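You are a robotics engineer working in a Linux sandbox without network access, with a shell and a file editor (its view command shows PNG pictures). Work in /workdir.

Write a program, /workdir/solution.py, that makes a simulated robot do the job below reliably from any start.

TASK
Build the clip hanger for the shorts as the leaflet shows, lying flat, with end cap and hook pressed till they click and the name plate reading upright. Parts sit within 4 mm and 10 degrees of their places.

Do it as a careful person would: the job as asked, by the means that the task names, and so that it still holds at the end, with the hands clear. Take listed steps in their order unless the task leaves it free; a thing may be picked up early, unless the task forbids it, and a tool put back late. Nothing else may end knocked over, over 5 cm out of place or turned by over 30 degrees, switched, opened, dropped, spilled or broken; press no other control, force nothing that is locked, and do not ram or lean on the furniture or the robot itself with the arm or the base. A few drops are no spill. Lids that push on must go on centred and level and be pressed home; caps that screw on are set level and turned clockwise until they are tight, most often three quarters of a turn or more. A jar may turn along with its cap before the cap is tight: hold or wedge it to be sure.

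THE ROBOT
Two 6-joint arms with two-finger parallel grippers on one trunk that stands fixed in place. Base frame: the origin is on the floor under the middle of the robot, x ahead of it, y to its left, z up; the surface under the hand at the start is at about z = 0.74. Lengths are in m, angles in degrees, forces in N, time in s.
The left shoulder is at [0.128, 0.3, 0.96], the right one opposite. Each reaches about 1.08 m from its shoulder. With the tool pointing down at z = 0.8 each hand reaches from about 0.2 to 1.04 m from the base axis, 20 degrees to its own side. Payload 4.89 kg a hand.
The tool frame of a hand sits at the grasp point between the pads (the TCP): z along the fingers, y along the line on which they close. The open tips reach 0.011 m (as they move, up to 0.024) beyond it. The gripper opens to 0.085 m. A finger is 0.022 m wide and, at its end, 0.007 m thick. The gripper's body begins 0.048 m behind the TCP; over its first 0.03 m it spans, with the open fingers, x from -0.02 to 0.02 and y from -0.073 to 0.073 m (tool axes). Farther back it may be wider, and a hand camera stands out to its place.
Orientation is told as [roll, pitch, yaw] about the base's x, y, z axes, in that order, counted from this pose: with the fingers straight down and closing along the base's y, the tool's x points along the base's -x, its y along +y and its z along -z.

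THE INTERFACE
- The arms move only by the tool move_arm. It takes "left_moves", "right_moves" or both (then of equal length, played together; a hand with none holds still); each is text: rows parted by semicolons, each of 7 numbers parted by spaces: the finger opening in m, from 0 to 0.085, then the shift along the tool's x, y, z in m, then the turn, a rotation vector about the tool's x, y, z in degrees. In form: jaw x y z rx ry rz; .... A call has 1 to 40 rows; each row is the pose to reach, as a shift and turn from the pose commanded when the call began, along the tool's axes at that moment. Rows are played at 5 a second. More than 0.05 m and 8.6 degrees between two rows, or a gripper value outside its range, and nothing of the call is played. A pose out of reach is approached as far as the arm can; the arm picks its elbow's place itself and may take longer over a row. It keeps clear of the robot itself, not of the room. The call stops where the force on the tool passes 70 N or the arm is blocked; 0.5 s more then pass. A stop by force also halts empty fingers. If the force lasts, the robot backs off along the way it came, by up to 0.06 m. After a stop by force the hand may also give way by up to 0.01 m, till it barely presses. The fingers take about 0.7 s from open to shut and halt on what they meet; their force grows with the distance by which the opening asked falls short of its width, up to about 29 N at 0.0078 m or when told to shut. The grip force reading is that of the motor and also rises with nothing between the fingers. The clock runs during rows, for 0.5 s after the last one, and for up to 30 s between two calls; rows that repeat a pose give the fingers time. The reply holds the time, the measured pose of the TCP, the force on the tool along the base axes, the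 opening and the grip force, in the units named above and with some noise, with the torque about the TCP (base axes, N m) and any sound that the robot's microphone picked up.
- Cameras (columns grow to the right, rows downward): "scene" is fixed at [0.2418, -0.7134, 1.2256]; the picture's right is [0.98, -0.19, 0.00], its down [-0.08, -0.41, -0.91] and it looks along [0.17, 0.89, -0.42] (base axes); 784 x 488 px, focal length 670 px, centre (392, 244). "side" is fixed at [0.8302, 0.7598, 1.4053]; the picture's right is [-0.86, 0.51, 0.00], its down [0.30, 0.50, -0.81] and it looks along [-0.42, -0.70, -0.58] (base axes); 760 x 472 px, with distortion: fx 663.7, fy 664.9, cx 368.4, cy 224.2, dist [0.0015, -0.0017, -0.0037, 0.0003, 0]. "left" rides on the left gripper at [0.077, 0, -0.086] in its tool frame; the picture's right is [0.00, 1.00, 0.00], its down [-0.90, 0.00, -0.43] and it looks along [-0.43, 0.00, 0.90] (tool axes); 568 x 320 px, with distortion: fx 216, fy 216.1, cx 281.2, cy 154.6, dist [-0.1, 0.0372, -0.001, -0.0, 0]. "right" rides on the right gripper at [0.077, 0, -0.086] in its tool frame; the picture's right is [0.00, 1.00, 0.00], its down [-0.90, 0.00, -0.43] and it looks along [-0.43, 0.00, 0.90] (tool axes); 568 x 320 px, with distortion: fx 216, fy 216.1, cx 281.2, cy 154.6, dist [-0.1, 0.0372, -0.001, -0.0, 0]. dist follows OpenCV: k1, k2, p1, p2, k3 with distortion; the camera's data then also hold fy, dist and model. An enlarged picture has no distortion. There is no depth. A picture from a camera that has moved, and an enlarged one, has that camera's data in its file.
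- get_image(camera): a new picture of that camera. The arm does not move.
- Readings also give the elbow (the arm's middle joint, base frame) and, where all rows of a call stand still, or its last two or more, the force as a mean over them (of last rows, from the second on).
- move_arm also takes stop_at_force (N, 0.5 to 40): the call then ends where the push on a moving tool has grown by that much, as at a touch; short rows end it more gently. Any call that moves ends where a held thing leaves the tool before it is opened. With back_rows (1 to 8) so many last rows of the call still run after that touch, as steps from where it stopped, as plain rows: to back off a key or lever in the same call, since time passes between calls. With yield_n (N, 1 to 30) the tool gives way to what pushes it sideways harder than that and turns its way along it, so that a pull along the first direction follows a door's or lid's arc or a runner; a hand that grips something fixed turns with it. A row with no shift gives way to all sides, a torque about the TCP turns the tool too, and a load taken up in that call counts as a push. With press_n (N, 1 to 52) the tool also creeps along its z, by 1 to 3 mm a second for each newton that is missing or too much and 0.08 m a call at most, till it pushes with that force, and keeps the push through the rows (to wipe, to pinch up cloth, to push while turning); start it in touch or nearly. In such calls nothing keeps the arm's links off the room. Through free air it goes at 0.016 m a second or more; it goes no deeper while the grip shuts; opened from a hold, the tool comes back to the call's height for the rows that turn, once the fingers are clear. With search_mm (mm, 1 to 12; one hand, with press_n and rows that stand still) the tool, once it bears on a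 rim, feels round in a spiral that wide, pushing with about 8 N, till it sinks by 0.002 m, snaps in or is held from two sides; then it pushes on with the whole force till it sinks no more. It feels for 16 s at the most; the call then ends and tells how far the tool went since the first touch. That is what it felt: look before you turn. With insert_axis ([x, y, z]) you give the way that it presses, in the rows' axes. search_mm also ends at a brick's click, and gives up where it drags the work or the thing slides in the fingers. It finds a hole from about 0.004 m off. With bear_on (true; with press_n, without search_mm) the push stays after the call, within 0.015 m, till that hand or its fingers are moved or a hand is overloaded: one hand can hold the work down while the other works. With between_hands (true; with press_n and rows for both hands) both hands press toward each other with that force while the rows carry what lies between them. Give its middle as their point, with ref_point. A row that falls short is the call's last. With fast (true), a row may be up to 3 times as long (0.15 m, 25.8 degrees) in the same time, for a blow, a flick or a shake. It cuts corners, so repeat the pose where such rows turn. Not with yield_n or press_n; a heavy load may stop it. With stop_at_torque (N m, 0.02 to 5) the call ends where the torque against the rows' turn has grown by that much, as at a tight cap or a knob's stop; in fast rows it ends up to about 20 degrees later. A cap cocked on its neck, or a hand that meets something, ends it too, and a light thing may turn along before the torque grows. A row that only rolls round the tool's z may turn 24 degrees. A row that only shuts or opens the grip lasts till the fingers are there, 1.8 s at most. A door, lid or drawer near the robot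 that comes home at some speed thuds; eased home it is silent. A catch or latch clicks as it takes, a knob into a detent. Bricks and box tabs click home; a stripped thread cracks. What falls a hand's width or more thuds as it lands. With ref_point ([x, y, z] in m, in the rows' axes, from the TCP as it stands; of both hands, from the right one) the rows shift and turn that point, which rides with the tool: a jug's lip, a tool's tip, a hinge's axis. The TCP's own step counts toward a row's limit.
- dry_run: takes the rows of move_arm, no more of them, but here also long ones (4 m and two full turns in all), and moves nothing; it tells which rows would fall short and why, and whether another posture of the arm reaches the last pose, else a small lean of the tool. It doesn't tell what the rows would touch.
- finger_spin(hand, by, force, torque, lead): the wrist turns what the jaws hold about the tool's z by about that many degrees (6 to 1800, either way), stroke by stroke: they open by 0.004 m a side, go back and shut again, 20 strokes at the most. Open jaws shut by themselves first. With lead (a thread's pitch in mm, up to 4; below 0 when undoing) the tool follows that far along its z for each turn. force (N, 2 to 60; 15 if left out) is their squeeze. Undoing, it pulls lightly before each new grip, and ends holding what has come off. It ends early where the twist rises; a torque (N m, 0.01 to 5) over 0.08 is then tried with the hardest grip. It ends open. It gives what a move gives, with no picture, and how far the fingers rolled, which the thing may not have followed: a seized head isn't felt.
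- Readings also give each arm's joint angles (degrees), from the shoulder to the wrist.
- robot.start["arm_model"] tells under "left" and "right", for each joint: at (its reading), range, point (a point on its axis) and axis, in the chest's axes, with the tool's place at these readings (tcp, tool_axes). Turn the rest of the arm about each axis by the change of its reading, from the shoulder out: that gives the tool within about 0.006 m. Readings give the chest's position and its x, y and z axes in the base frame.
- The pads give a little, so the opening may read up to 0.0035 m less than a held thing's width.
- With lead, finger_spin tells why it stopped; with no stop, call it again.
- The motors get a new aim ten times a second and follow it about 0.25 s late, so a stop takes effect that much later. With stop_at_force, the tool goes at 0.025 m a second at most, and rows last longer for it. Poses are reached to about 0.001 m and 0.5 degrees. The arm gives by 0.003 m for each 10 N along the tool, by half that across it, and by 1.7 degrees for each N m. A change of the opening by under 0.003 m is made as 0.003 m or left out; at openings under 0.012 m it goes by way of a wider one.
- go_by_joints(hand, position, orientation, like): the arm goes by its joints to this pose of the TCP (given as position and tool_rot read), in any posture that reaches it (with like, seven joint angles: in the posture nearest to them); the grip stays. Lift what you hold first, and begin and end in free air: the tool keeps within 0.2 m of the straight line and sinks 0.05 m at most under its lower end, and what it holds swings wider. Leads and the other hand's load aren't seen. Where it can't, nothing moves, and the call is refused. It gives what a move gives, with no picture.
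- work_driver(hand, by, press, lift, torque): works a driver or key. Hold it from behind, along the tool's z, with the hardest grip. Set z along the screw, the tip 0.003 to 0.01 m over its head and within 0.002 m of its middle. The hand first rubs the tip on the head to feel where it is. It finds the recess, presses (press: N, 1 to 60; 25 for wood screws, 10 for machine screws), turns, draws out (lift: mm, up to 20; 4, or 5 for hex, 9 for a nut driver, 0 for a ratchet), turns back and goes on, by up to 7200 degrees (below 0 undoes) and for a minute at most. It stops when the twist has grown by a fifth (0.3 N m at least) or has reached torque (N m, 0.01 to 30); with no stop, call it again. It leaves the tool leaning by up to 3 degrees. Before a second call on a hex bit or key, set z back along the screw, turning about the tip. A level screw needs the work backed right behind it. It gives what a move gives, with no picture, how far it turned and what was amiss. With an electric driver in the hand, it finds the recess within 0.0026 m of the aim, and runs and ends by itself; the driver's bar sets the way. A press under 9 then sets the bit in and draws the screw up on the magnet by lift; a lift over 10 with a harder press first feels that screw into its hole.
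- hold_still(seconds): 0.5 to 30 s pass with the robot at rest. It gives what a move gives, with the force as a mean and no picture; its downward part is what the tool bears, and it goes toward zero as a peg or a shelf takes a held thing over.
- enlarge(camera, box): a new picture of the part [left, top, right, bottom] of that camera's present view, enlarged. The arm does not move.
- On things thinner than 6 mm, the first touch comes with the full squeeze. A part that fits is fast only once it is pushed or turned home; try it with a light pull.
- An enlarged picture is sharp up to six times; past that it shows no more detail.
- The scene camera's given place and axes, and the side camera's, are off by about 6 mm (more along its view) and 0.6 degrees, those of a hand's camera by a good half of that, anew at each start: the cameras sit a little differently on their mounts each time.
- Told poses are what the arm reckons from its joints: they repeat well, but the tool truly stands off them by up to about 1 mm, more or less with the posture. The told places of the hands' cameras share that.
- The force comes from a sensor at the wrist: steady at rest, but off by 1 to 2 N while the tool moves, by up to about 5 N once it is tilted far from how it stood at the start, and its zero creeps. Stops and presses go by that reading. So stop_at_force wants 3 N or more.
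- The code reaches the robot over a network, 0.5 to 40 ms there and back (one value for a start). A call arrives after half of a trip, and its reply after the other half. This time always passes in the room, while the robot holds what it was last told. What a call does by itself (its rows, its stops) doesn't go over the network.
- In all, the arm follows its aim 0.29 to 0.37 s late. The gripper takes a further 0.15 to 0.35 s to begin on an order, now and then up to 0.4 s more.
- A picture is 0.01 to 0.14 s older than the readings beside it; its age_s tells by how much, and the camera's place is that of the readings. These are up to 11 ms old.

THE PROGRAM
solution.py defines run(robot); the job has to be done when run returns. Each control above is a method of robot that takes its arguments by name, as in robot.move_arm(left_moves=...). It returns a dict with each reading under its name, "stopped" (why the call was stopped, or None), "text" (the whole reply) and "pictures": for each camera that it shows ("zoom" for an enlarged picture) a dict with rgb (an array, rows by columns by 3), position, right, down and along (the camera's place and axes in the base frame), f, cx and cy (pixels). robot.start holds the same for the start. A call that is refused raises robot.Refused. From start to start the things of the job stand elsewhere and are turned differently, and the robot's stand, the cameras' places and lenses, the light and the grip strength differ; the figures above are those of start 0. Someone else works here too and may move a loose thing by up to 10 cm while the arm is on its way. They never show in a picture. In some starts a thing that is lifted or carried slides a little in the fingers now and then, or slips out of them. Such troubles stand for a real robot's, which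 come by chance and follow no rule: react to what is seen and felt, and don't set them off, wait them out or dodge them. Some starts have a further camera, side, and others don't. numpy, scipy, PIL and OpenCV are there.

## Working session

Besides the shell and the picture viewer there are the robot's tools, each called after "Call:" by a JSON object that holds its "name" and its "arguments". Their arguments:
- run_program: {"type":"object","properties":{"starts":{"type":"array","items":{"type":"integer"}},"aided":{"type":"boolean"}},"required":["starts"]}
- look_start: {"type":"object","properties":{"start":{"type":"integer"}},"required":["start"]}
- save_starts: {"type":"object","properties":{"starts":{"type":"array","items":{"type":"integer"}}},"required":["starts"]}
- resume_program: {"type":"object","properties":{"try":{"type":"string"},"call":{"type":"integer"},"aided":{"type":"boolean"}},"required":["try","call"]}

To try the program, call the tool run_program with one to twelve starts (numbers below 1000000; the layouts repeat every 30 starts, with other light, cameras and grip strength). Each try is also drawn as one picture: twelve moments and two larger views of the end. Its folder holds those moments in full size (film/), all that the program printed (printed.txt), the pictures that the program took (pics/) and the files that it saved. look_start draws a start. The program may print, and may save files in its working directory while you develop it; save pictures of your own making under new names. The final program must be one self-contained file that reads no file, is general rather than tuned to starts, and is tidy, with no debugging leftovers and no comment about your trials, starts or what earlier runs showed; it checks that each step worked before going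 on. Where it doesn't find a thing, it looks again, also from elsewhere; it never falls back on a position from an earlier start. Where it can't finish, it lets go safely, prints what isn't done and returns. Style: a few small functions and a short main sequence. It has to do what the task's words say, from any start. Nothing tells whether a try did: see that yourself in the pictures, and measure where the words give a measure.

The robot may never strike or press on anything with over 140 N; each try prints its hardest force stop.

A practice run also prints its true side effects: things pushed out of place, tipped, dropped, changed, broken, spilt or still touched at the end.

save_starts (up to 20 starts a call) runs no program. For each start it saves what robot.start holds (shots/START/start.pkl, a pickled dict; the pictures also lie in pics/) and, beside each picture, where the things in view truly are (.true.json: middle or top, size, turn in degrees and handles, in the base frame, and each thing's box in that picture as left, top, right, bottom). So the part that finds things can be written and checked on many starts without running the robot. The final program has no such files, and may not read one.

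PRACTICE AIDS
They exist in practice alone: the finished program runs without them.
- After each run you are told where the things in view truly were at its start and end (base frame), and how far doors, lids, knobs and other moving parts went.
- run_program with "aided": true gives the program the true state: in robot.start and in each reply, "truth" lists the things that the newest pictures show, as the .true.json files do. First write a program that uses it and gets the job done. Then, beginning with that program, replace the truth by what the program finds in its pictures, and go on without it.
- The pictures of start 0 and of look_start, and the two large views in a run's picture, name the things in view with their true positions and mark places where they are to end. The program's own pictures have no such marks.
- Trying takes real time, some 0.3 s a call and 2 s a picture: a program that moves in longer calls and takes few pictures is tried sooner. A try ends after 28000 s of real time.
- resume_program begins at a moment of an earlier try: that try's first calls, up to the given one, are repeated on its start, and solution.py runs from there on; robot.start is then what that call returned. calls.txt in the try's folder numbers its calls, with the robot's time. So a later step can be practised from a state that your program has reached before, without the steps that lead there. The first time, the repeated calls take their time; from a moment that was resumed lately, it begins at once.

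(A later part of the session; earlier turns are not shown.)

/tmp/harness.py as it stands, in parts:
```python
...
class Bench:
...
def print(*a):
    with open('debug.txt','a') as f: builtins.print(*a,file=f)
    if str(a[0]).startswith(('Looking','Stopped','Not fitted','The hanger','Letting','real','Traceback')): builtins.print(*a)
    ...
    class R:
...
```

Call:
{"name": "run_program", "arguments": {"starts": [1080,1082,1085,1086,1088,1091,1093,1097,1099,1102,1104,1109]}}

```text
start 1080: the program ran to its end; ended at 503 s after 294 calls; force stops 0; side effects: none; picture: runs/063_start1080/film.png
truly, at the start (base frame, m): waistband clip middle [0.373, 0.288, 0.754], turned -163.0 degrees; waistband clip middle [0.226, -0.075, 0.754], turned 176.0 degrees; non-slip sleeve middle [0.317, 0.11, 0.754], turned 178.0 degrees; hanger rod middle [0.262, 0.06, 0.759], turned -180.0 degrees; size cube middle [0.41, -0.16, 0.754], turned -90.0 degrees; name plate middle [0.577, -0.215, 0.752], turned 149.0 degrees; rod end cap middle [0.322, 0.33, 0.753], turned 90.0 degrees; swivel hook middle [0.534, 0.32, 0.756], turned -90.0 degrees; clip hanger leaflet middle [0.771, 0.079, 0.873], turned -87.0 degrees; wooden hanger frame middle [0.44, 0.08, 0.754], turned -90.0 degrees; green project board middle [0.432, 0.08, 0.75], turned -90.0 degrees
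truly, at the end (base frame, m): waistband clip middle [0.388, 0.2, 0.754], turned -90.0 degrees; waistband clip middle [0.387, -0.044, 0.754], turned -90.0 degrees; non-slip sleeve middle [0.397, 0.078, 0.754], turned -8.0 degrees; hanger rod middle [0.398, 0.076, 0.753], turned 180.0 degrees; size cube middle [0.496, 0.078, 0.754], turned -90.0 degrees; name plate middle [0.46, 0.077, 0.763], turned -90.0 degrees; rod end cap middle [0.398, 0.242, 0.753], turned 180.0 degrees; swivel hook middle [0.529, 0.077, 0.754], turned -90.0 degrees
The hanger is built.

start 1082: the program ran to its end; ended at 616 s after 341 calls; force stops 0; side effects: none; picture: runs/063_start1082/film.png
truly, at the start (base frame, m): waistband clip middle [0.305, 0.305, 0.754], turned -8.0 degrees; waistband clip middle [0.659, -0.159, 0.754], turned -40.0 degrees; non-slip sleeve middle [0.367, 0.06, 0.754], turned 176.0 degrees; hanger rod middle [0.312, 0.01, 0.759], turned -180.0 degrees; size cube middle [0.46, -0.21, 0.754], turned -90.0 degrees; name plate middle [0.476, -0.159, 0.752], turned 9.0 degrees; rod end cap middle [0.372, 0.28, 0.753], turned 90.0 degrees; swivel hook middle [0.584, 0.27, 0.756], turned -90.0 degrees; clip hanger leaflet middle [0.812, 0.032, 0.873], turned -90.0 degrees; wooden hanger frame middle [0.49, 0.03, 0.754], turned -90.0 degrees; green project board middle [0.482, 0.03, 0.75], turned -90.0 degrees
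truly, at the end (base frame, m): waistband clip middle [0.44, 0.15, 0.754], turned -90.0 degrees; waistband clip middle [0.438, -0.094, 0.754], turned -90.0 degrees; non-slip sleeve middle [0.449, 0.027, 0.754], turned -8.0 degrees; hanger rod middle [0.449, 0.026, 0.753], turned 180.0 degrees; size cube middle [0.548, 0.028, 0.754], turned -90.0 degrees; name plate middle [0.511, 0.028, 0.763], turned -90.0 degrees; rod end cap middle [0.451, 0.192, 0.753], turned 0.0 degrees; swivel hook middle [0.581, 0.027, 0.754], turned -90.0 degrees
Looking again: the right hand lost its load
Looking again: the left hand lost its load
The hanger is built.

start 1085: the program ran to its end; ended at 459 s after 271 calls; force stops 0; side effects: none; picture: runs/063_start1085/film.png
truly, at the start (base frame, m): waistband clip middle [0.599, 0.293, 0.754], turned 57.0 degrees; waistband clip middle [0.524, -0.229, 0.754], turned -53.0 degrees; non-slip sleeve middle [0.317, 0.01, 0.754], turned 172.0 degrees; hanger rod middle [0.262, -0.04, 0.759], turned -180.0 degrees; size cube middle [0.41, -0.26, 0.754], turned -90.0 degrees; name plate middle [0.602, -0.178, 0.752], turned -139.0 degrees; rod end cap middle [0.322, 0.23, 0.753], turned 90.0 degrees; swivel hook middle [0.534, 0.22, 0.756], turned -90.0 degrees; clip hanger leaflet middle [0.766, -0.021, 0.873], turned -91.0 degrees; wooden hanger frame middle [0.44, -0.02, 0.754], turned -90.0 degrees; green project board middle [0.432, -0.02, 0.75], turned -90.0 degrees
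truly, at the end (base frame, m): waistband clip middle [0.388, 0.101, 0.754], turned -90.0 degrees; waistband clip middle [0.388, -0.143, 0.754], turned -90.0 degrees; non-slip sleeve middle [0.398, -0.021, 0.754], turned -8.0 degrees; hanger rod middle [0.399, -0.025, 0.753], turned -180.0 degrees; size cube middle [0.498, -0.022, 0.754], turned -90.0 degrees; name plate middle [0.46, -0.023, 0.763], turned -90.0 degrees; rod end cap middle [0.399, 0.141, 0.753], turned 0.0 degrees; swivel hook middle [0.53, -0.023, 0.754], turned -90.0 degrees
The hanger is built.

start 1086: the program ran to its end; ended at 579 s after 345 calls; force stops 0; side effects: none; picture: runs/063_start1086/film.png
truly, at the start (base frame, m): waistband clip middle [0.558, 0.253, 0.754], turned 164.0 degrees; waistband clip middle [0.595, -0.259, 0.754], turned -26.0 degrees; non-slip sleeve middle [0.367, -0.04, 0.754], turned 172.0 degrees; hanger rod middle [0.312, -0.09, 0.759], turned -180.0 degrees; size cube middle [0.46, -0.31, 0.754], turned -90.0 degrees; name plate middle [0.665, -0.249, 0.752], turned 79.0 degrees; rod end cap middle [0.372, 0.18, 0.753], turned 90.0 degrees; swivel hook middle [0.584, 0.17, 0.756], turned -90.0 degrees; clip hanger leaflet middle [0.823, -0.101, 0.873], turned -94.0 degrees; wooden hanger frame middle [0.49, -0.07, 0.754], turned -90.0 degrees; green project board middle [0.482, -0.07, 0.75], turned -90.0 degrees
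truly, at the end (base frame, m): waistband clip middle [0.437, 0.051, 0.754], turned -90.0 degrees; waistband clip middle [0.436, -0.194, 0.754], turned -90.0 degrees; non-slip sleeve middle [0.447, -0.072, 0.754], turned -10.0 degrees; hanger rod middle [0.447, -0.073, 0.753], turned 180.0 degrees; size cube middle [0.546, -0.071, 0.754], turned -90.0 degrees; name plate middle [0.509, -0.071, 0.763], turned -90.0 degrees; rod end cap middle [0.448, 0.093, 0.753], turned 7.0 degrees; swivel hook middle [0.579, -0.072, 0.754], turned -90.0 degrees; blue denim shorts middle [0.517, 0.82, 0.745], its own corners (two of the hem, then the upper outer ends) [[0.755, 1.136, 0.753], [0.754, 0.504, 0.748], [0.276, 0.622, 0.747], [0.276, 1.015, 0.757]], the middle of its top edge [0.275, 0.82, 0.744], 100% lying open
Looking again: the right hand lost its load
The hanger is built.

start 1088: the program ran to its end; ended at 513 s after 301 calls; force stops 0; side effects: none; picture: runs/063_start1088/film.png
truly, at the start (base frame, m): waistband clip middle [0.321, 0.245, 0.754], turned 78.0 degrees; waistband clip middle [0.518, -0.263, 0.754], turned 106.0 degrees; non-slip sleeve middle [0.367, 0.06, 0.754], turned -179.0 degrees; hanger rod middle [0.312, 0.01, 0.759], turned -180.0 degrees; size cube middle [0.46, -0.21, 0.754], turned -90.0 degrees; name plate middle [0.643, -0.174, 0.752], turned 15.0 degrees; rod end cap middle [0.372, 0.28, 0.753], turned 90.0 degrees; swivel hook middle [0.584, 0.27, 0.756], turned -90.0 degrees; clip hanger leaflet middle [0.813, 0.061, 0.873], turned -89.0 degrees; wooden hanger frame middle [0.49, 0.03, 0.754], turned -90.0 degrees; green project board middle [0.482, 0.03, 0.75], turned -90.0 degrees
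truly, at the end (base frame, m): waistband clip middle [0.437, 0.15, 0.754], turned -90.0 degrees; waistband clip middle [0.436, -0.095, 0.754], turned -90.0 degrees; non-slip sleeve middle [0.447, 0.027, 0.754], turned -5.0 degrees; hanger rod middle [0.448, 0.025, 0.753], turned 180.0 degrees; size cube middle [0.546, 0.027, 0.754], turned -90.0 degrees; name plate middle [0.51, 0.028, 0.763], turned -90.0 degrees; rod end cap middle [0.448, 0.191, 0.753], turned 179.0 degrees; swivel hook middle [0.579, 0.027, 0.754], turned -90.0 degrees
Looking again: the right hand lost its load
The hanger is built.

start 1091: the program ran to its end; ended at 490 s after 286 calls; force stops 0; side effects: none; picture: runs/063_start1091/film.png
truly, at the start (base frame, m): waistband clip middle [0.382, 0.187, 0.754], turned 4.0 degrees; waistband clip middle [0.55, -0.209, 0.754], turned 134.0 degrees; non-slip sleeve middle [0.317, 0.01, 0.754], turned 179.0 degrees; hanger rod middle [0.262, -0.04, 0.759], turned -180.0 degrees; size cube middle [0.41, -0.26, 0.754], turned -90.0 degrees; name plate middle [0.36, -0.274, 0.752], turned 155.0 degrees; rod end cap middle [0.322, 0.23, 0.753], turned 90.0 degrees; swivel hook middle [0.534, 0.22, 0.756], turned -90.0 degrees; wooden hanger frame middle [0.44, -0.02, 0.754], turned -90.0 degrees; green project board middle [0.432, -0.02, 0.75], turned -90.0 degrees; clip hanger leaflet middle [0.762, 0.039, 0.873], turned -92.0 degrees
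truly, at the end (base frame, m): waistband clip middle [0.388, 0.1, 0.754], turned -90.0 degrees; waistband clip middle [0.388, -0.144, 0.754], turned -90.0 degrees; non-slip sleeve middle [0.398, -0.022, 0.754], turned -9.0 degrees; hanger rod middle [0.398, -0.023, 0.753], turned -180.0 degrees; size cube middle [0.497, -0.021, 0.754], turned -90.0 degrees; name plate middle [0.46, -0.021, 0.763], turned -90.0 degrees; rod end cap middle [0.399, 0.143, 0.753], turned 0.0 degrees; swivel hook middle [0.53, -0.021, 0.754], turned -90.0 degrees
The hanger is built.

start 1093: the program ran to its end; ended at 571 s after 329 calls; force stops 0; side effects: none; picture: runs/063_start1093/film.png
truly, at the start (base frame, m): waistband clip middle [0.436, 0.291, 0.754], turned 58.0 degrees; waistband clip middle [0.644, -0.189, 0.754], turned -21.0 degrees; non-slip sleeve middle [0.367, 0.01, 0.754], turned 175.0 degrees; hanger rod middle [0.312, -0.04, 0.759], turned -180.0 degrees; size cube middle [0.46, -0.26, 0.754], turned -90.0 degrees; name plate middle [0.465, -0.301, 0.752], turned 46.0 degrees; rod end cap middle [0.372, 0.23, 0.753], turned 90.0 degrees; swivel hook middle [0.584, 0.22, 0.756], turned -90.0 degrees; wooden hanger frame middle [0.49, -0.02, 0.754], turned -90.0 degrees; green project board middle [0.482, -0.02, 0.75], turned -90.0 degrees; clip hanger leaflet middle [0.818, -0.034, 0.873], turned -85.0 degrees
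truly, at the end (base frame, m): waistband clip middle [0.44, 0.1, 0.754], turned -90.0 degrees; waistband clip middle [0.438, -0.145, 0.754], turned -90.0 degrees; non-slip sleeve middle [0.449, -0.023, 0.754], turned -8.0 degrees; hanger rod middle [0.45, -0.024, 0.753], turned 180.0 degrees; size cube middle [0.549, -0.022, 0.754], turned -90.0 degrees; name plate middle [0.512, -0.022, 0.763], turned -91.0 degrees; rod end cap middle [0.451, 0.142, 0.753], turned 0.0 degrees; swivel hook middle [0.581, -0.023, 0.754], turned -90.0 degrees
Looking again: the left clip is off its place
The hanger is built.

start 1097: the program ran to its end; ended at 531 s after 306 calls; force stops 0; side effects: none; picture: runs/063_start1097/film.png
truly, at the start (base frame, m): waistband clip middle [0.348, 0.126, 0.754], turned -42.0 degrees; waistband clip middle [0.564, -0.364, 0.754], turned 138.0 degrees; non-slip sleeve middle [0.367, -0.04, 0.754], turned -179.0 degrees; hanger rod middle [0.312, -0.09, 0.759], turned -180.0 degrees; size cube middle [0.46, -0.31, 0.754], turned -90.0 degrees; name plate middle [0.453, -0.247, 0.752], turned -169.0 degrees; rod end cap middle [0.372, 0.18, 0.753], turned 90.0 degrees; swivel hook middle [0.584, 0.17, 0.756], turned -90.0 degrees; clip hanger leaflet middle [0.802, -0.121, 0.873], turned -91.0 degrees; wooden hanger frame middle [0.49, -0.07, 0.754], turned -90.0 degrees; green project board middle [0.482, -0.07, 0.75], turned -90.0 degrees
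truly, at the end (base frame, m): waistband clip middle [0.439, 0.05, 0.754], turned -90.0 degrees; waistband clip middle [0.441, -0.195, 0.754], turned -90.0 degrees; non-slip sleeve middle [0.45, -0.073, 0.754], turned -164.0 degrees; hanger rod middle [0.45, -0.076, 0.753], turned -180.0 degrees; size cube middle [0.548, -0.072, 0.754], turned -90.0 degrees; name plate middle [0.51, -0.072, 0.763], turned -90.0 degrees; rod end cap middle [0.45, 0.09, 0.753], turned 0.0 degrees; swivel hook middle [0.58, -0.072, 0.754], turned -90.0 degrees; blue denim shorts middle [0.517, 0.82, 0.745], its own corners (two of the hem, then the upper outer ends) [[0.755, 1.136, 0.753], [0.754, 0.504, 0.748], [0.276, 0.622, 0.747], [0.276, 1.015, 0.757]], the middle of its top edge [0.275, 0.82, 0.744], 100% lying open
Looking again: the left clip is not where it was
The hanger is built.

start 1099: the program ran to its end; ended at 500 s after 282 calls; force stops 0; side effects: none; picture: runs/063_start1099/film.png
truly, at the start (base frame, m): waistband clip middle [0.664, 0.126, 0.754], turned 175.0 degrees; waistband clip middle [0.59, -0.294, 0.754], turned -68.0 degrees; non-slip sleeve middle [0.367, 0.01, 0.754], turned -176.0 degrees; hanger rod middle [0.312, -0.04, 0.759], turned -180.0 degrees; size cube middle [0.46, -0.26, 0.754], turned -90.0 degrees; name plate middle [0.428, -0.317, 0.752], turned -47.0 degrees; rod end cap middle [0.372, 0.23, 0.753], turned 90.0 degrees; swivel hook middle [0.584, 0.22, 0.756], turned -90.0 degrees; clip hanger leaflet middle [0.819, 0.023, 0.873], turned -93.0 degrees; wooden hanger frame middle [0.49, -0.02, 0.754], turned -90.0 degrees; green project board middle [0.482, -0.02, 0.75], turned -90.0 degrees
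truly, at the end (base frame, m): waistband clip middle [0.438, 0.1, 0.754], turned -90.0 degrees; waistband clip middle [0.437, -0.144, 0.754], turned -90.0 degrees; non-slip sleeve middle [0.448, -0.022, 0.754], turned -8.0 degrees; hanger rod middle [0.448, -0.025, 0.753], turned -180.0 degrees; size cube middle [0.547, -0.022, 0.754], turned -90.0 degrees; name plate middle [0.51, -0.022, 0.763], turned -90.0 degrees; rod end cap middle [0.448, 0.141, 0.753], turned 180.0 degrees; swivel hook middle [0.58, -0.022, 0.754], turned -90.0 degrees
The hanger is built.

start 1102: the program ran to its end; ended at 488 s after 285 calls; force stops 0; side effects: none; picture: runs/063_start1102/film.png
truly, at the start (base frame, m): waistband clip middle [0.564, 0.397, 0.754], turned -143.0 degrees; waistband clip middle [0.377, -0.11, 0.754], turned 80.0 degrees; non-slip sleeve middle [0.367, 0.11, 0.754], turned 176.0 degrees; hanger rod middle [0.312, 0.06, 0.759], turned -180.0 degrees; size cube middle [0.46, -0.16, 0.754], turned -90.0 degrees; name plate middle [0.602, -0.229, 0.752], turned 67.0 degrees; rod end cap middle [0.372, 0.33, 0.753], turned 90.0 degrees; swivel hook middle [0.584, 0.32, 0.756], turned -90.0 degrees; wooden hanger frame middle [0.49, 0.08, 0.754], turned -90.0 degrees; green project board middle [0.482, 0.08, 0.75], turned -90.0 degrees; clip hanger leaflet middle [0.816, 0.055, 0.873], turned -86.0 degrees
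truly, at the end (base frame, m): waistband clip middle [0.438, 0.199, 0.754], turned -90.0 degrees; waistband clip middle [0.436, -0.045, 0.754], turned -90.0 degrees; non-slip sleeve middle [0.447, 0.077, 0.754], turned -11.0 degrees; hanger rod middle [0.447, 0.075, 0.753], turned 180.0 degrees; size cube middle [0.546, 0.077, 0.754], turned -90.0 degrees; name plate middle [0.509, 0.077, 0.763], turned -90.0 degrees; rod end cap middle [0.448, 0.241, 0.753], turned 179.0 degrees; swivel hook middle [0.579, 0.076, 0.754], turned -90.0 degrees
The hanger is built.

start 1104: the program ran to its end; ended at 498 s after 296 calls; force stops 0; side effects: none; picture: runs/063_start1104/film.png
truly, at the start (base frame, m): waistband clip middle [0.447, 0.204, 0.754], turned -166.0 degrees; waistband clip middle [0.676, -0.36, 0.754], turned -158.0 degrees; non-slip sleeve middle [0.517, 0.01, 0.754], turned -178.0 degrees; hanger rod middle [0.462, -0.04, 0.759], turned -180.0 degrees; size cube middle [0.61, -0.26, 0.754], turned -90.0 degrees; name plate middle [0.556, -0.284, 0.752], turned -96.0 degrees; rod end cap middle [0.522, 0.23, 0.753], turned 90.0 degrees; swivel hook middle [0.734, 0.22, 0.756], turned -90.0 degrees; wooden hanger frame middle [0.64, -0.02, 0.754], turned -90.0 degrees; green project board middle [0.632, -0.02, 0.75], turned -90.0 degrees
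truly, at the end (base frame, m): waistband clip middle [0.587, 0.1, 0.754], turned -90.0 degrees; waistband clip middle [0.588, -0.144, 0.754], turned -90.0 degrees; non-slip sleeve middle [0.598, -0.022, 0.754], turned -8.0 degrees; hanger rod middle [0.598, -0.023, 0.753], turned -179.0 degrees; size cube middle [0.697, -0.021, 0.754], turned -89.0 degrees; name plate middle [0.66, -0.02, 0.763], turned -89.0 degrees; rod end cap middle [0.597, 0.143, 0.753], turned 180.0 degrees; swivel hook middle [0.73, -0.02, 0.754], turned -90.0 degrees
The hanger is built.

start 1109: the program ran to its end; ended at 495 s after 287 calls; force stops 0; side effects: none; picture: runs/063_start1109/film.png
truly, at the start (base frame, m): waistband clip middle [0.627, 0.126, 0.754], turned -168.0 degrees; waistband clip middle [0.622, -0.368, 0.753], turned -150.0 degrees; non-slip sleeve middle [0.417, 0.01, 0.754], turned -178.0 degrees; hanger rod middle [0.362, -0.04, 0.759], turned -180.0 degrees; size cube middle [0.51, -0.26, 0.754], turned -90.0 degrees; name plate middle [0.394, -0.17, 0.752], turned -93.0 degrees; rod end cap middle [0.422, 0.23, 0.753], turned 90.0 degrees; swivel hook middle [0.634, 0.22, 0.756], turned -90.0 degrees; wooden hanger frame middle [0.54, -0.02, 0.754], turned -90.0 degrees; green project board middle [0.532, -0.02, 0.75], turned -90.0 degrees; clip hanger leaflet middle [0.868, -0.005, 0.873], turned -93.0 degrees
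truly, at the end (base frame, m): waistband clip middle [0.488, 0.1, 0.754], turned -91.0 degrees; waistband clip middle [0.486, -0.144, 0.754], turned -91.0 degrees; non-slip sleeve middle [0.497, -0.022, 0.754], turned -8.0 degrees; hanger rod middle [0.498, -0.024, 0.753], turned 180.0 degrees; size cube middle [0.596, -0.022, 0.754], turned -91.0 degrees; name plate middle [0.559, -0.022, 0.763], turned -91.0 degrees; rod end cap middle [0.499, 0.142, 0.753], turned 179.0 degrees; swivel hook middle [0.629, -0.023, 0.754], turned -91.0 degrees
The hanger is built.
```

```bash
cd /workdir; cmp solution.py old/final_v63.py && cmp solution.py runs/063_start1080/solution.py && echo "final file is the tried one"; python3 - <<'E'
import cv2,glob,numpy as np
S=[1080,1082,1085,1086,1088,1091,1093,1097,1099,1102,1104,1109]
ims=[]
for s in S:
    f=sorted(glob.glob(f'runs/063_start{s}/film/*'))
    f=[x for x in f if x.endswith(('png','jpg'))]
    im=cv2.imread(f[-1]); 
    if s==S[0]: print(f, im.shape)
    h,w=im.shape[:2]
    im=cv2.resize(im[int(h*0.3):,int(w*0.2):],(620,340),interpolation=cv2.INTER_CUBIC); cv2.putText(im,str(s),(5,20),0,0.7,(0,0,255),2); ims.append(im)
cv2.imwrite('/tmp/end.png',np.vstack([np.hstack(ims[i:i+3]) for i in range(0,12,3)]))
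ims=[]
for s in S:
    im=cv2.imread(sorted(glob.glob(f'runs/063_start{s}/pics/*zoom.png'))[-1]); im=cv2.resize(im,(420,320)); im=cv2.rotate(im,cv2.ROTATE_180); cv2.putText(im,str(s),(5,20),0,0.7,(0,0,255),2); ims.append(im)
cv2.imwrite('/tmp/plate.png',np.vstack([np.hstack(ims[i:i+4]) for i in range(0,12,4)]))
# true end poses: left clip, right clip, sleeve, rod, cube, plate, cap, hook (mm), and the plate's turn
E={1080:[(388,200),(387,-44),(397,78),(398,76),(496,78),(460,77),(398,242),(529,77)],
1082:[(440,150),(438,-94),(449,27),(449,26),(548,28),(511,28),(451,192),(581,27)],
1085:[(388,101),(388,-143),(398,-21),(399,-25),(498,-22),(460,-23),(399,141),(530,-23)],
1086:[(437,51),(436,-194),(447,-72),(447,-73),(546,-71),(509,-71),(448,93),(579,-72)],
1088:[(437,150),(436,-95),(447,27),(448,25),(546,27),(510,28),(448,191),(579,27)],
1091:[(388,100),(388,-144),(398,-22),(398,-23),(497,-21),(460,-21),(399,143),(530,-21)],
1093:[(440,100),(438,-145),(449,-23),(450,-24),(549,-22),(512,-22),(451,142),(581,-23)],
1097:[(439,50),(441,-195),(450,-73),(450,-76),(548,-72),(510,-72),(450,90),(580,-72)],
1099:[(438,100),(437,-144),(448,-22),(448,-25),(547,-22),(510,-22),(448,141),(580,-22)],
1102:[(438,199),(436,-45),(447,77),(447,75),(546,77),(509,77),(448,241),(579,76)],
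1104:[(587,100),(588,-144),(598,-22),(598,-23),(697,-21),(660,-20),(597,143),(730,-20)],
1109:[(488,100),(486,-144),(497,-22),(498,-24),(596,-22),(559,-22),(499,142),(629,-23)]}
N=np.array([(-50,123),(-50,-123),(-40,0),(-40,-3.5),(59.5,0),(21,0),(-40,162.5),(91,0)])
for s,p in E.items():
    p=np.array(p,float); a,b=N-N.mean(0),p-p.mean(0)
    t=np.arctan2((a[:,0]*b[:,1]-a[:,1]*b[:,0]).sum(),(a*b).sum()); R=np.array([[np.cos(t),-np.sin(t)],[np.sin(t),np.cos(t)]])
    print(s,'worst offset mm',np.linalg.norm(a@R.T-b,axis=1).max().round(1))
E
```

```text
final file is the tried one
['runs/063_start1080/film/00_0s.png', 'runs/063_start1080/film/01_28s.png', 'runs/063_start1080/film/02_59s.png', 'runs/063_start1080/film/03_92s.png', 'runs/063_start1080/film/04_117s.png', 'runs/063_start1080/film/05_149s.png', 'runs/063_start1080/film/06_177s.png', 'runs/063_start1080/film/07_221s.png', 'runs/063_start1080/film/08_276s.png', 'runs/063_start1080/film/09_343s.png', 'runs/063_start1080/film/10_425s.png', 'runs/063_start1080/film/11_503s.png'] (400, 640, 3)
1080 worst offset mm 1.7
1082 worst offset mm 1.6
1085 worst offset mm 1.5
1086 worst offset mm 1.4
1088 worst offset mm 1.7
1091 worst offset mm 2.1
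1093 worst offset mm 1.4
1097 worst offset mm 1.1
1099 worst offset mm 1.2
1102 worst offset mm 1.6
1104 worst offset mm 2.0
1109 worst offset mm 1.7
```

View /tmp/end.png

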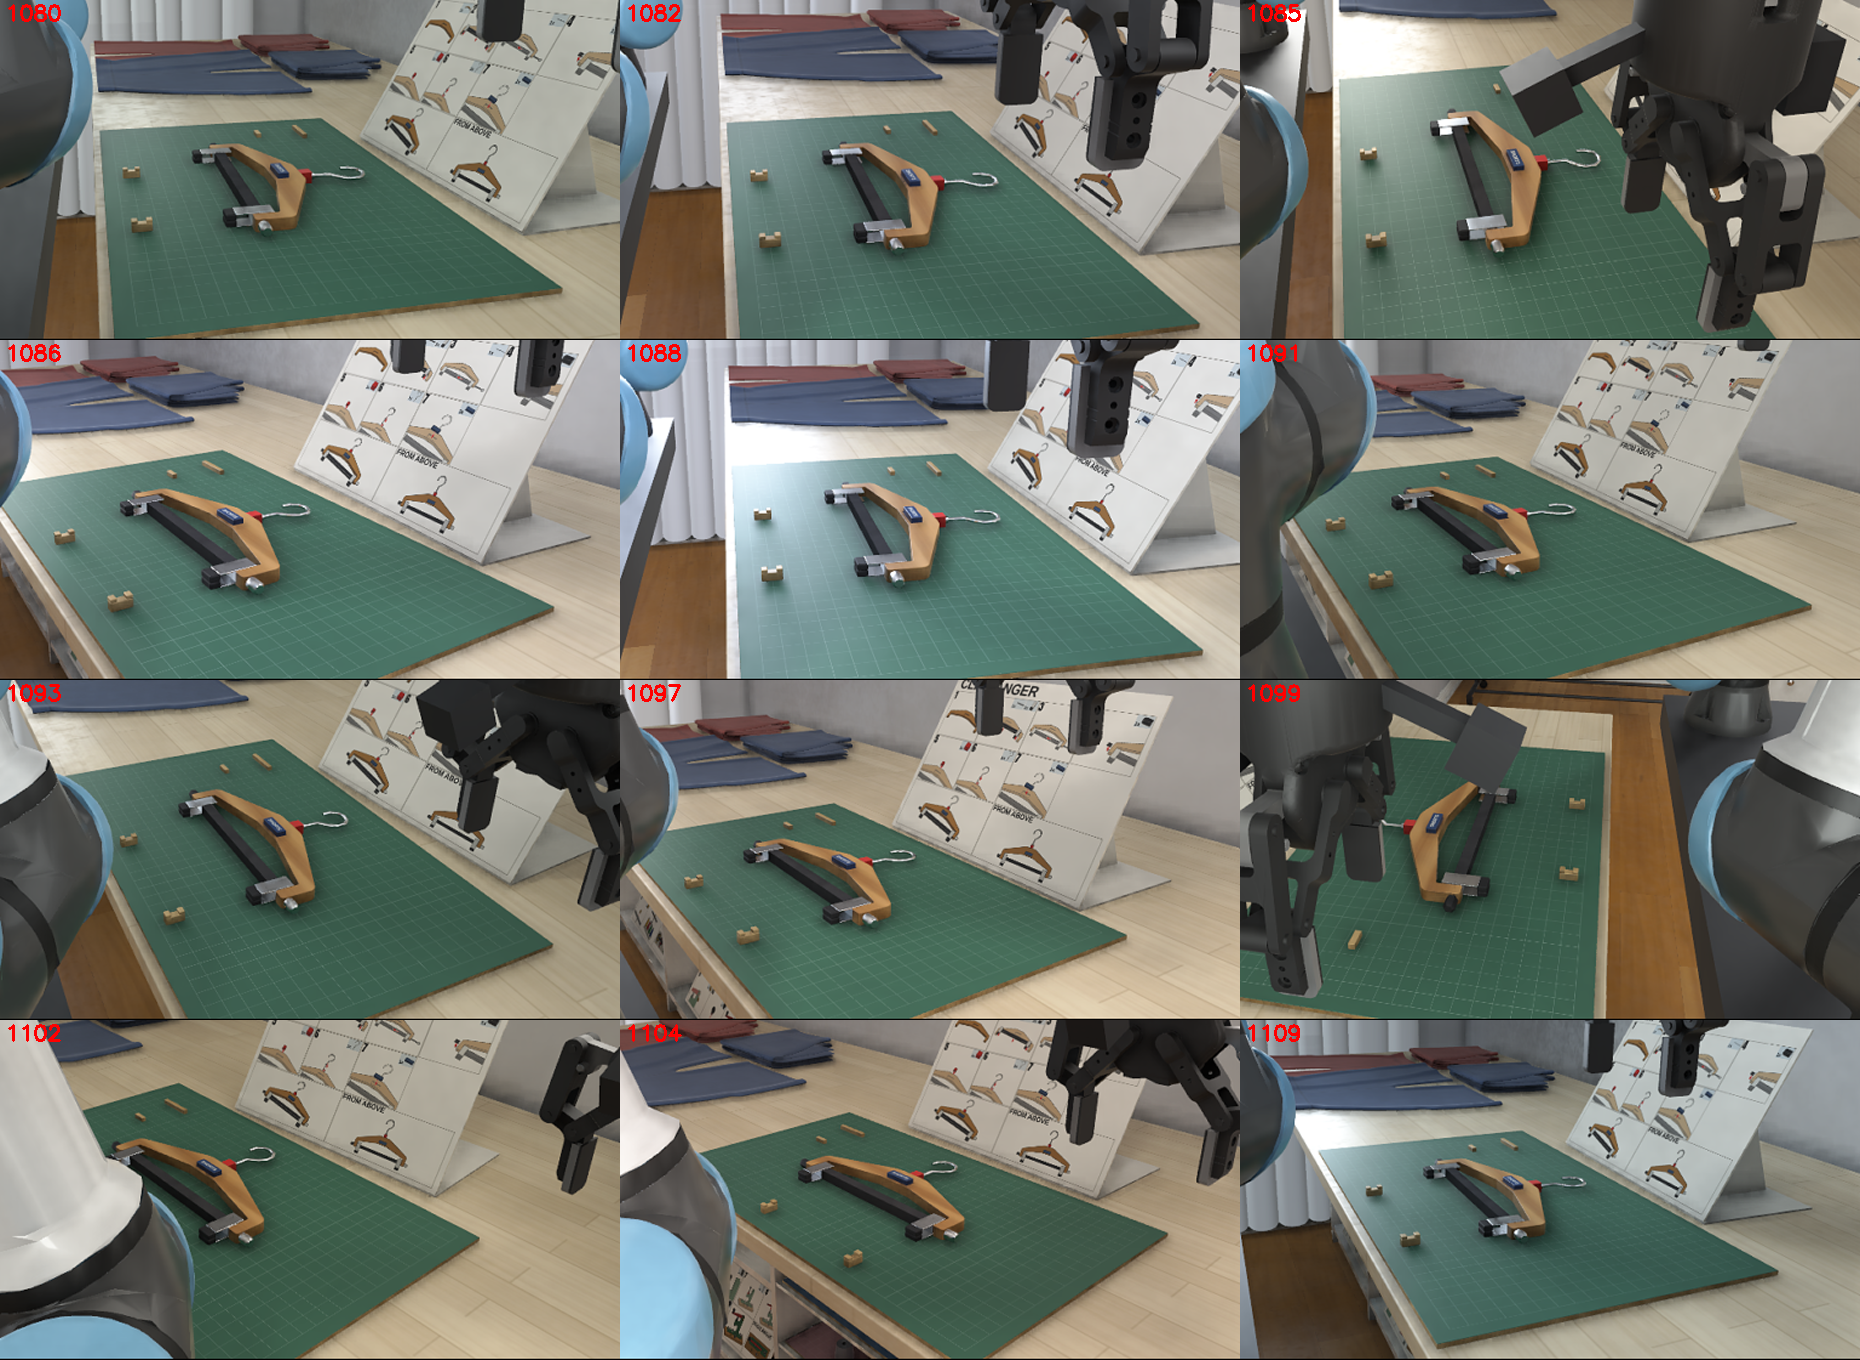

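View /tmp/plate.png

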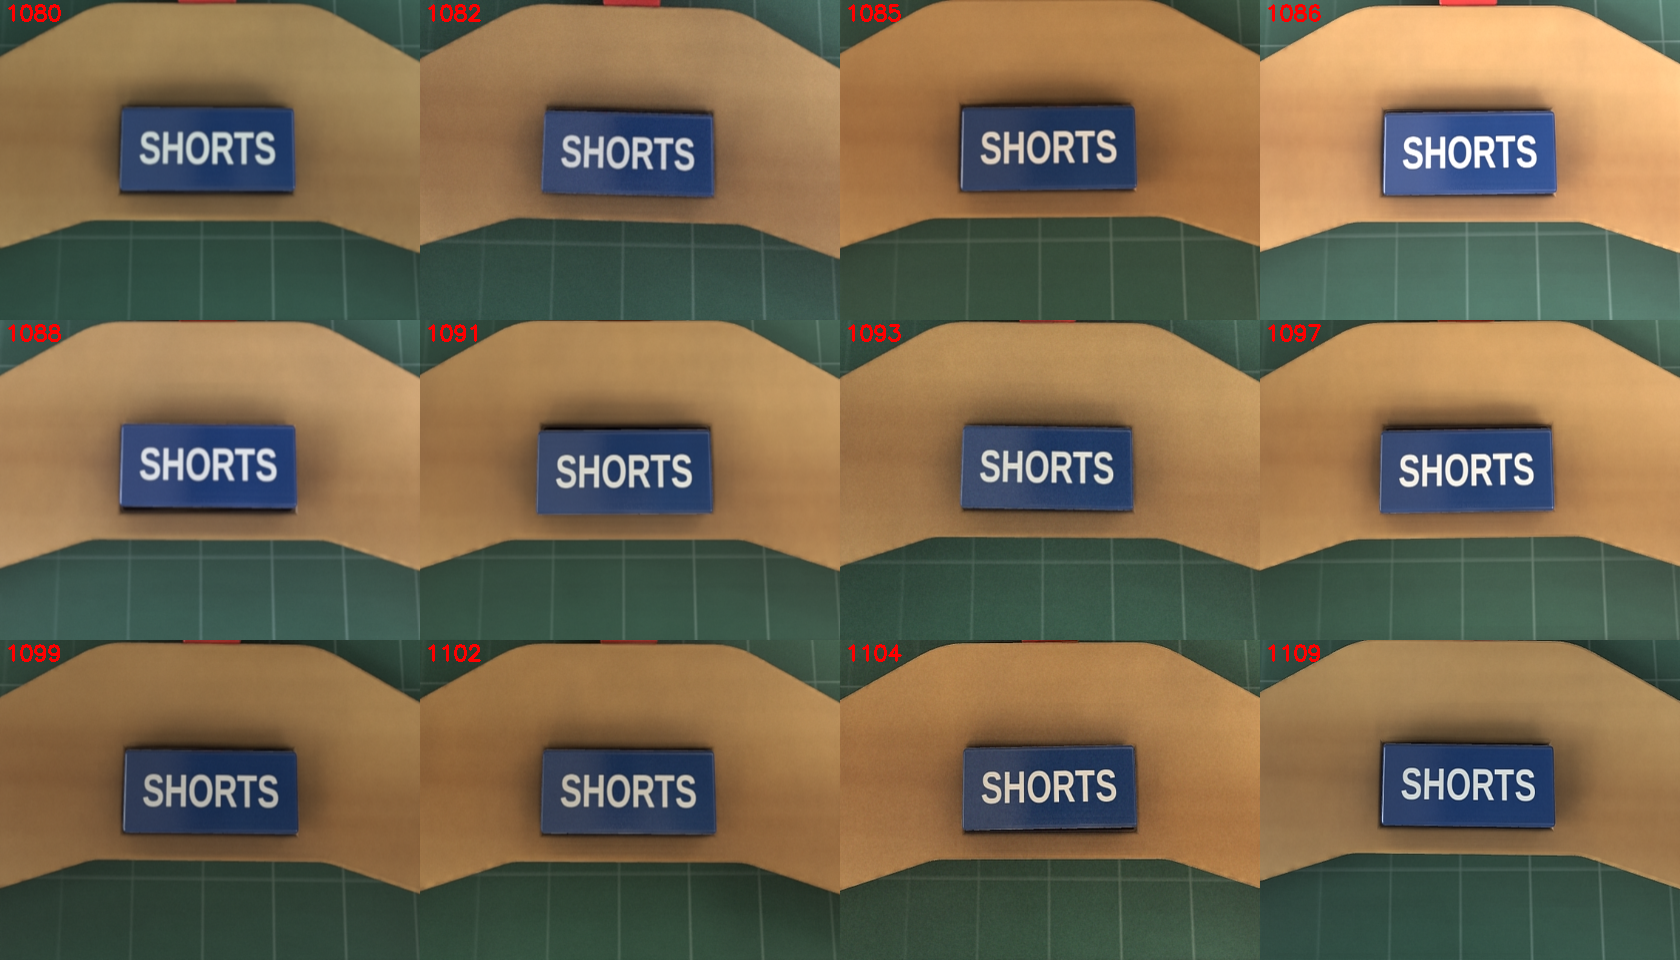

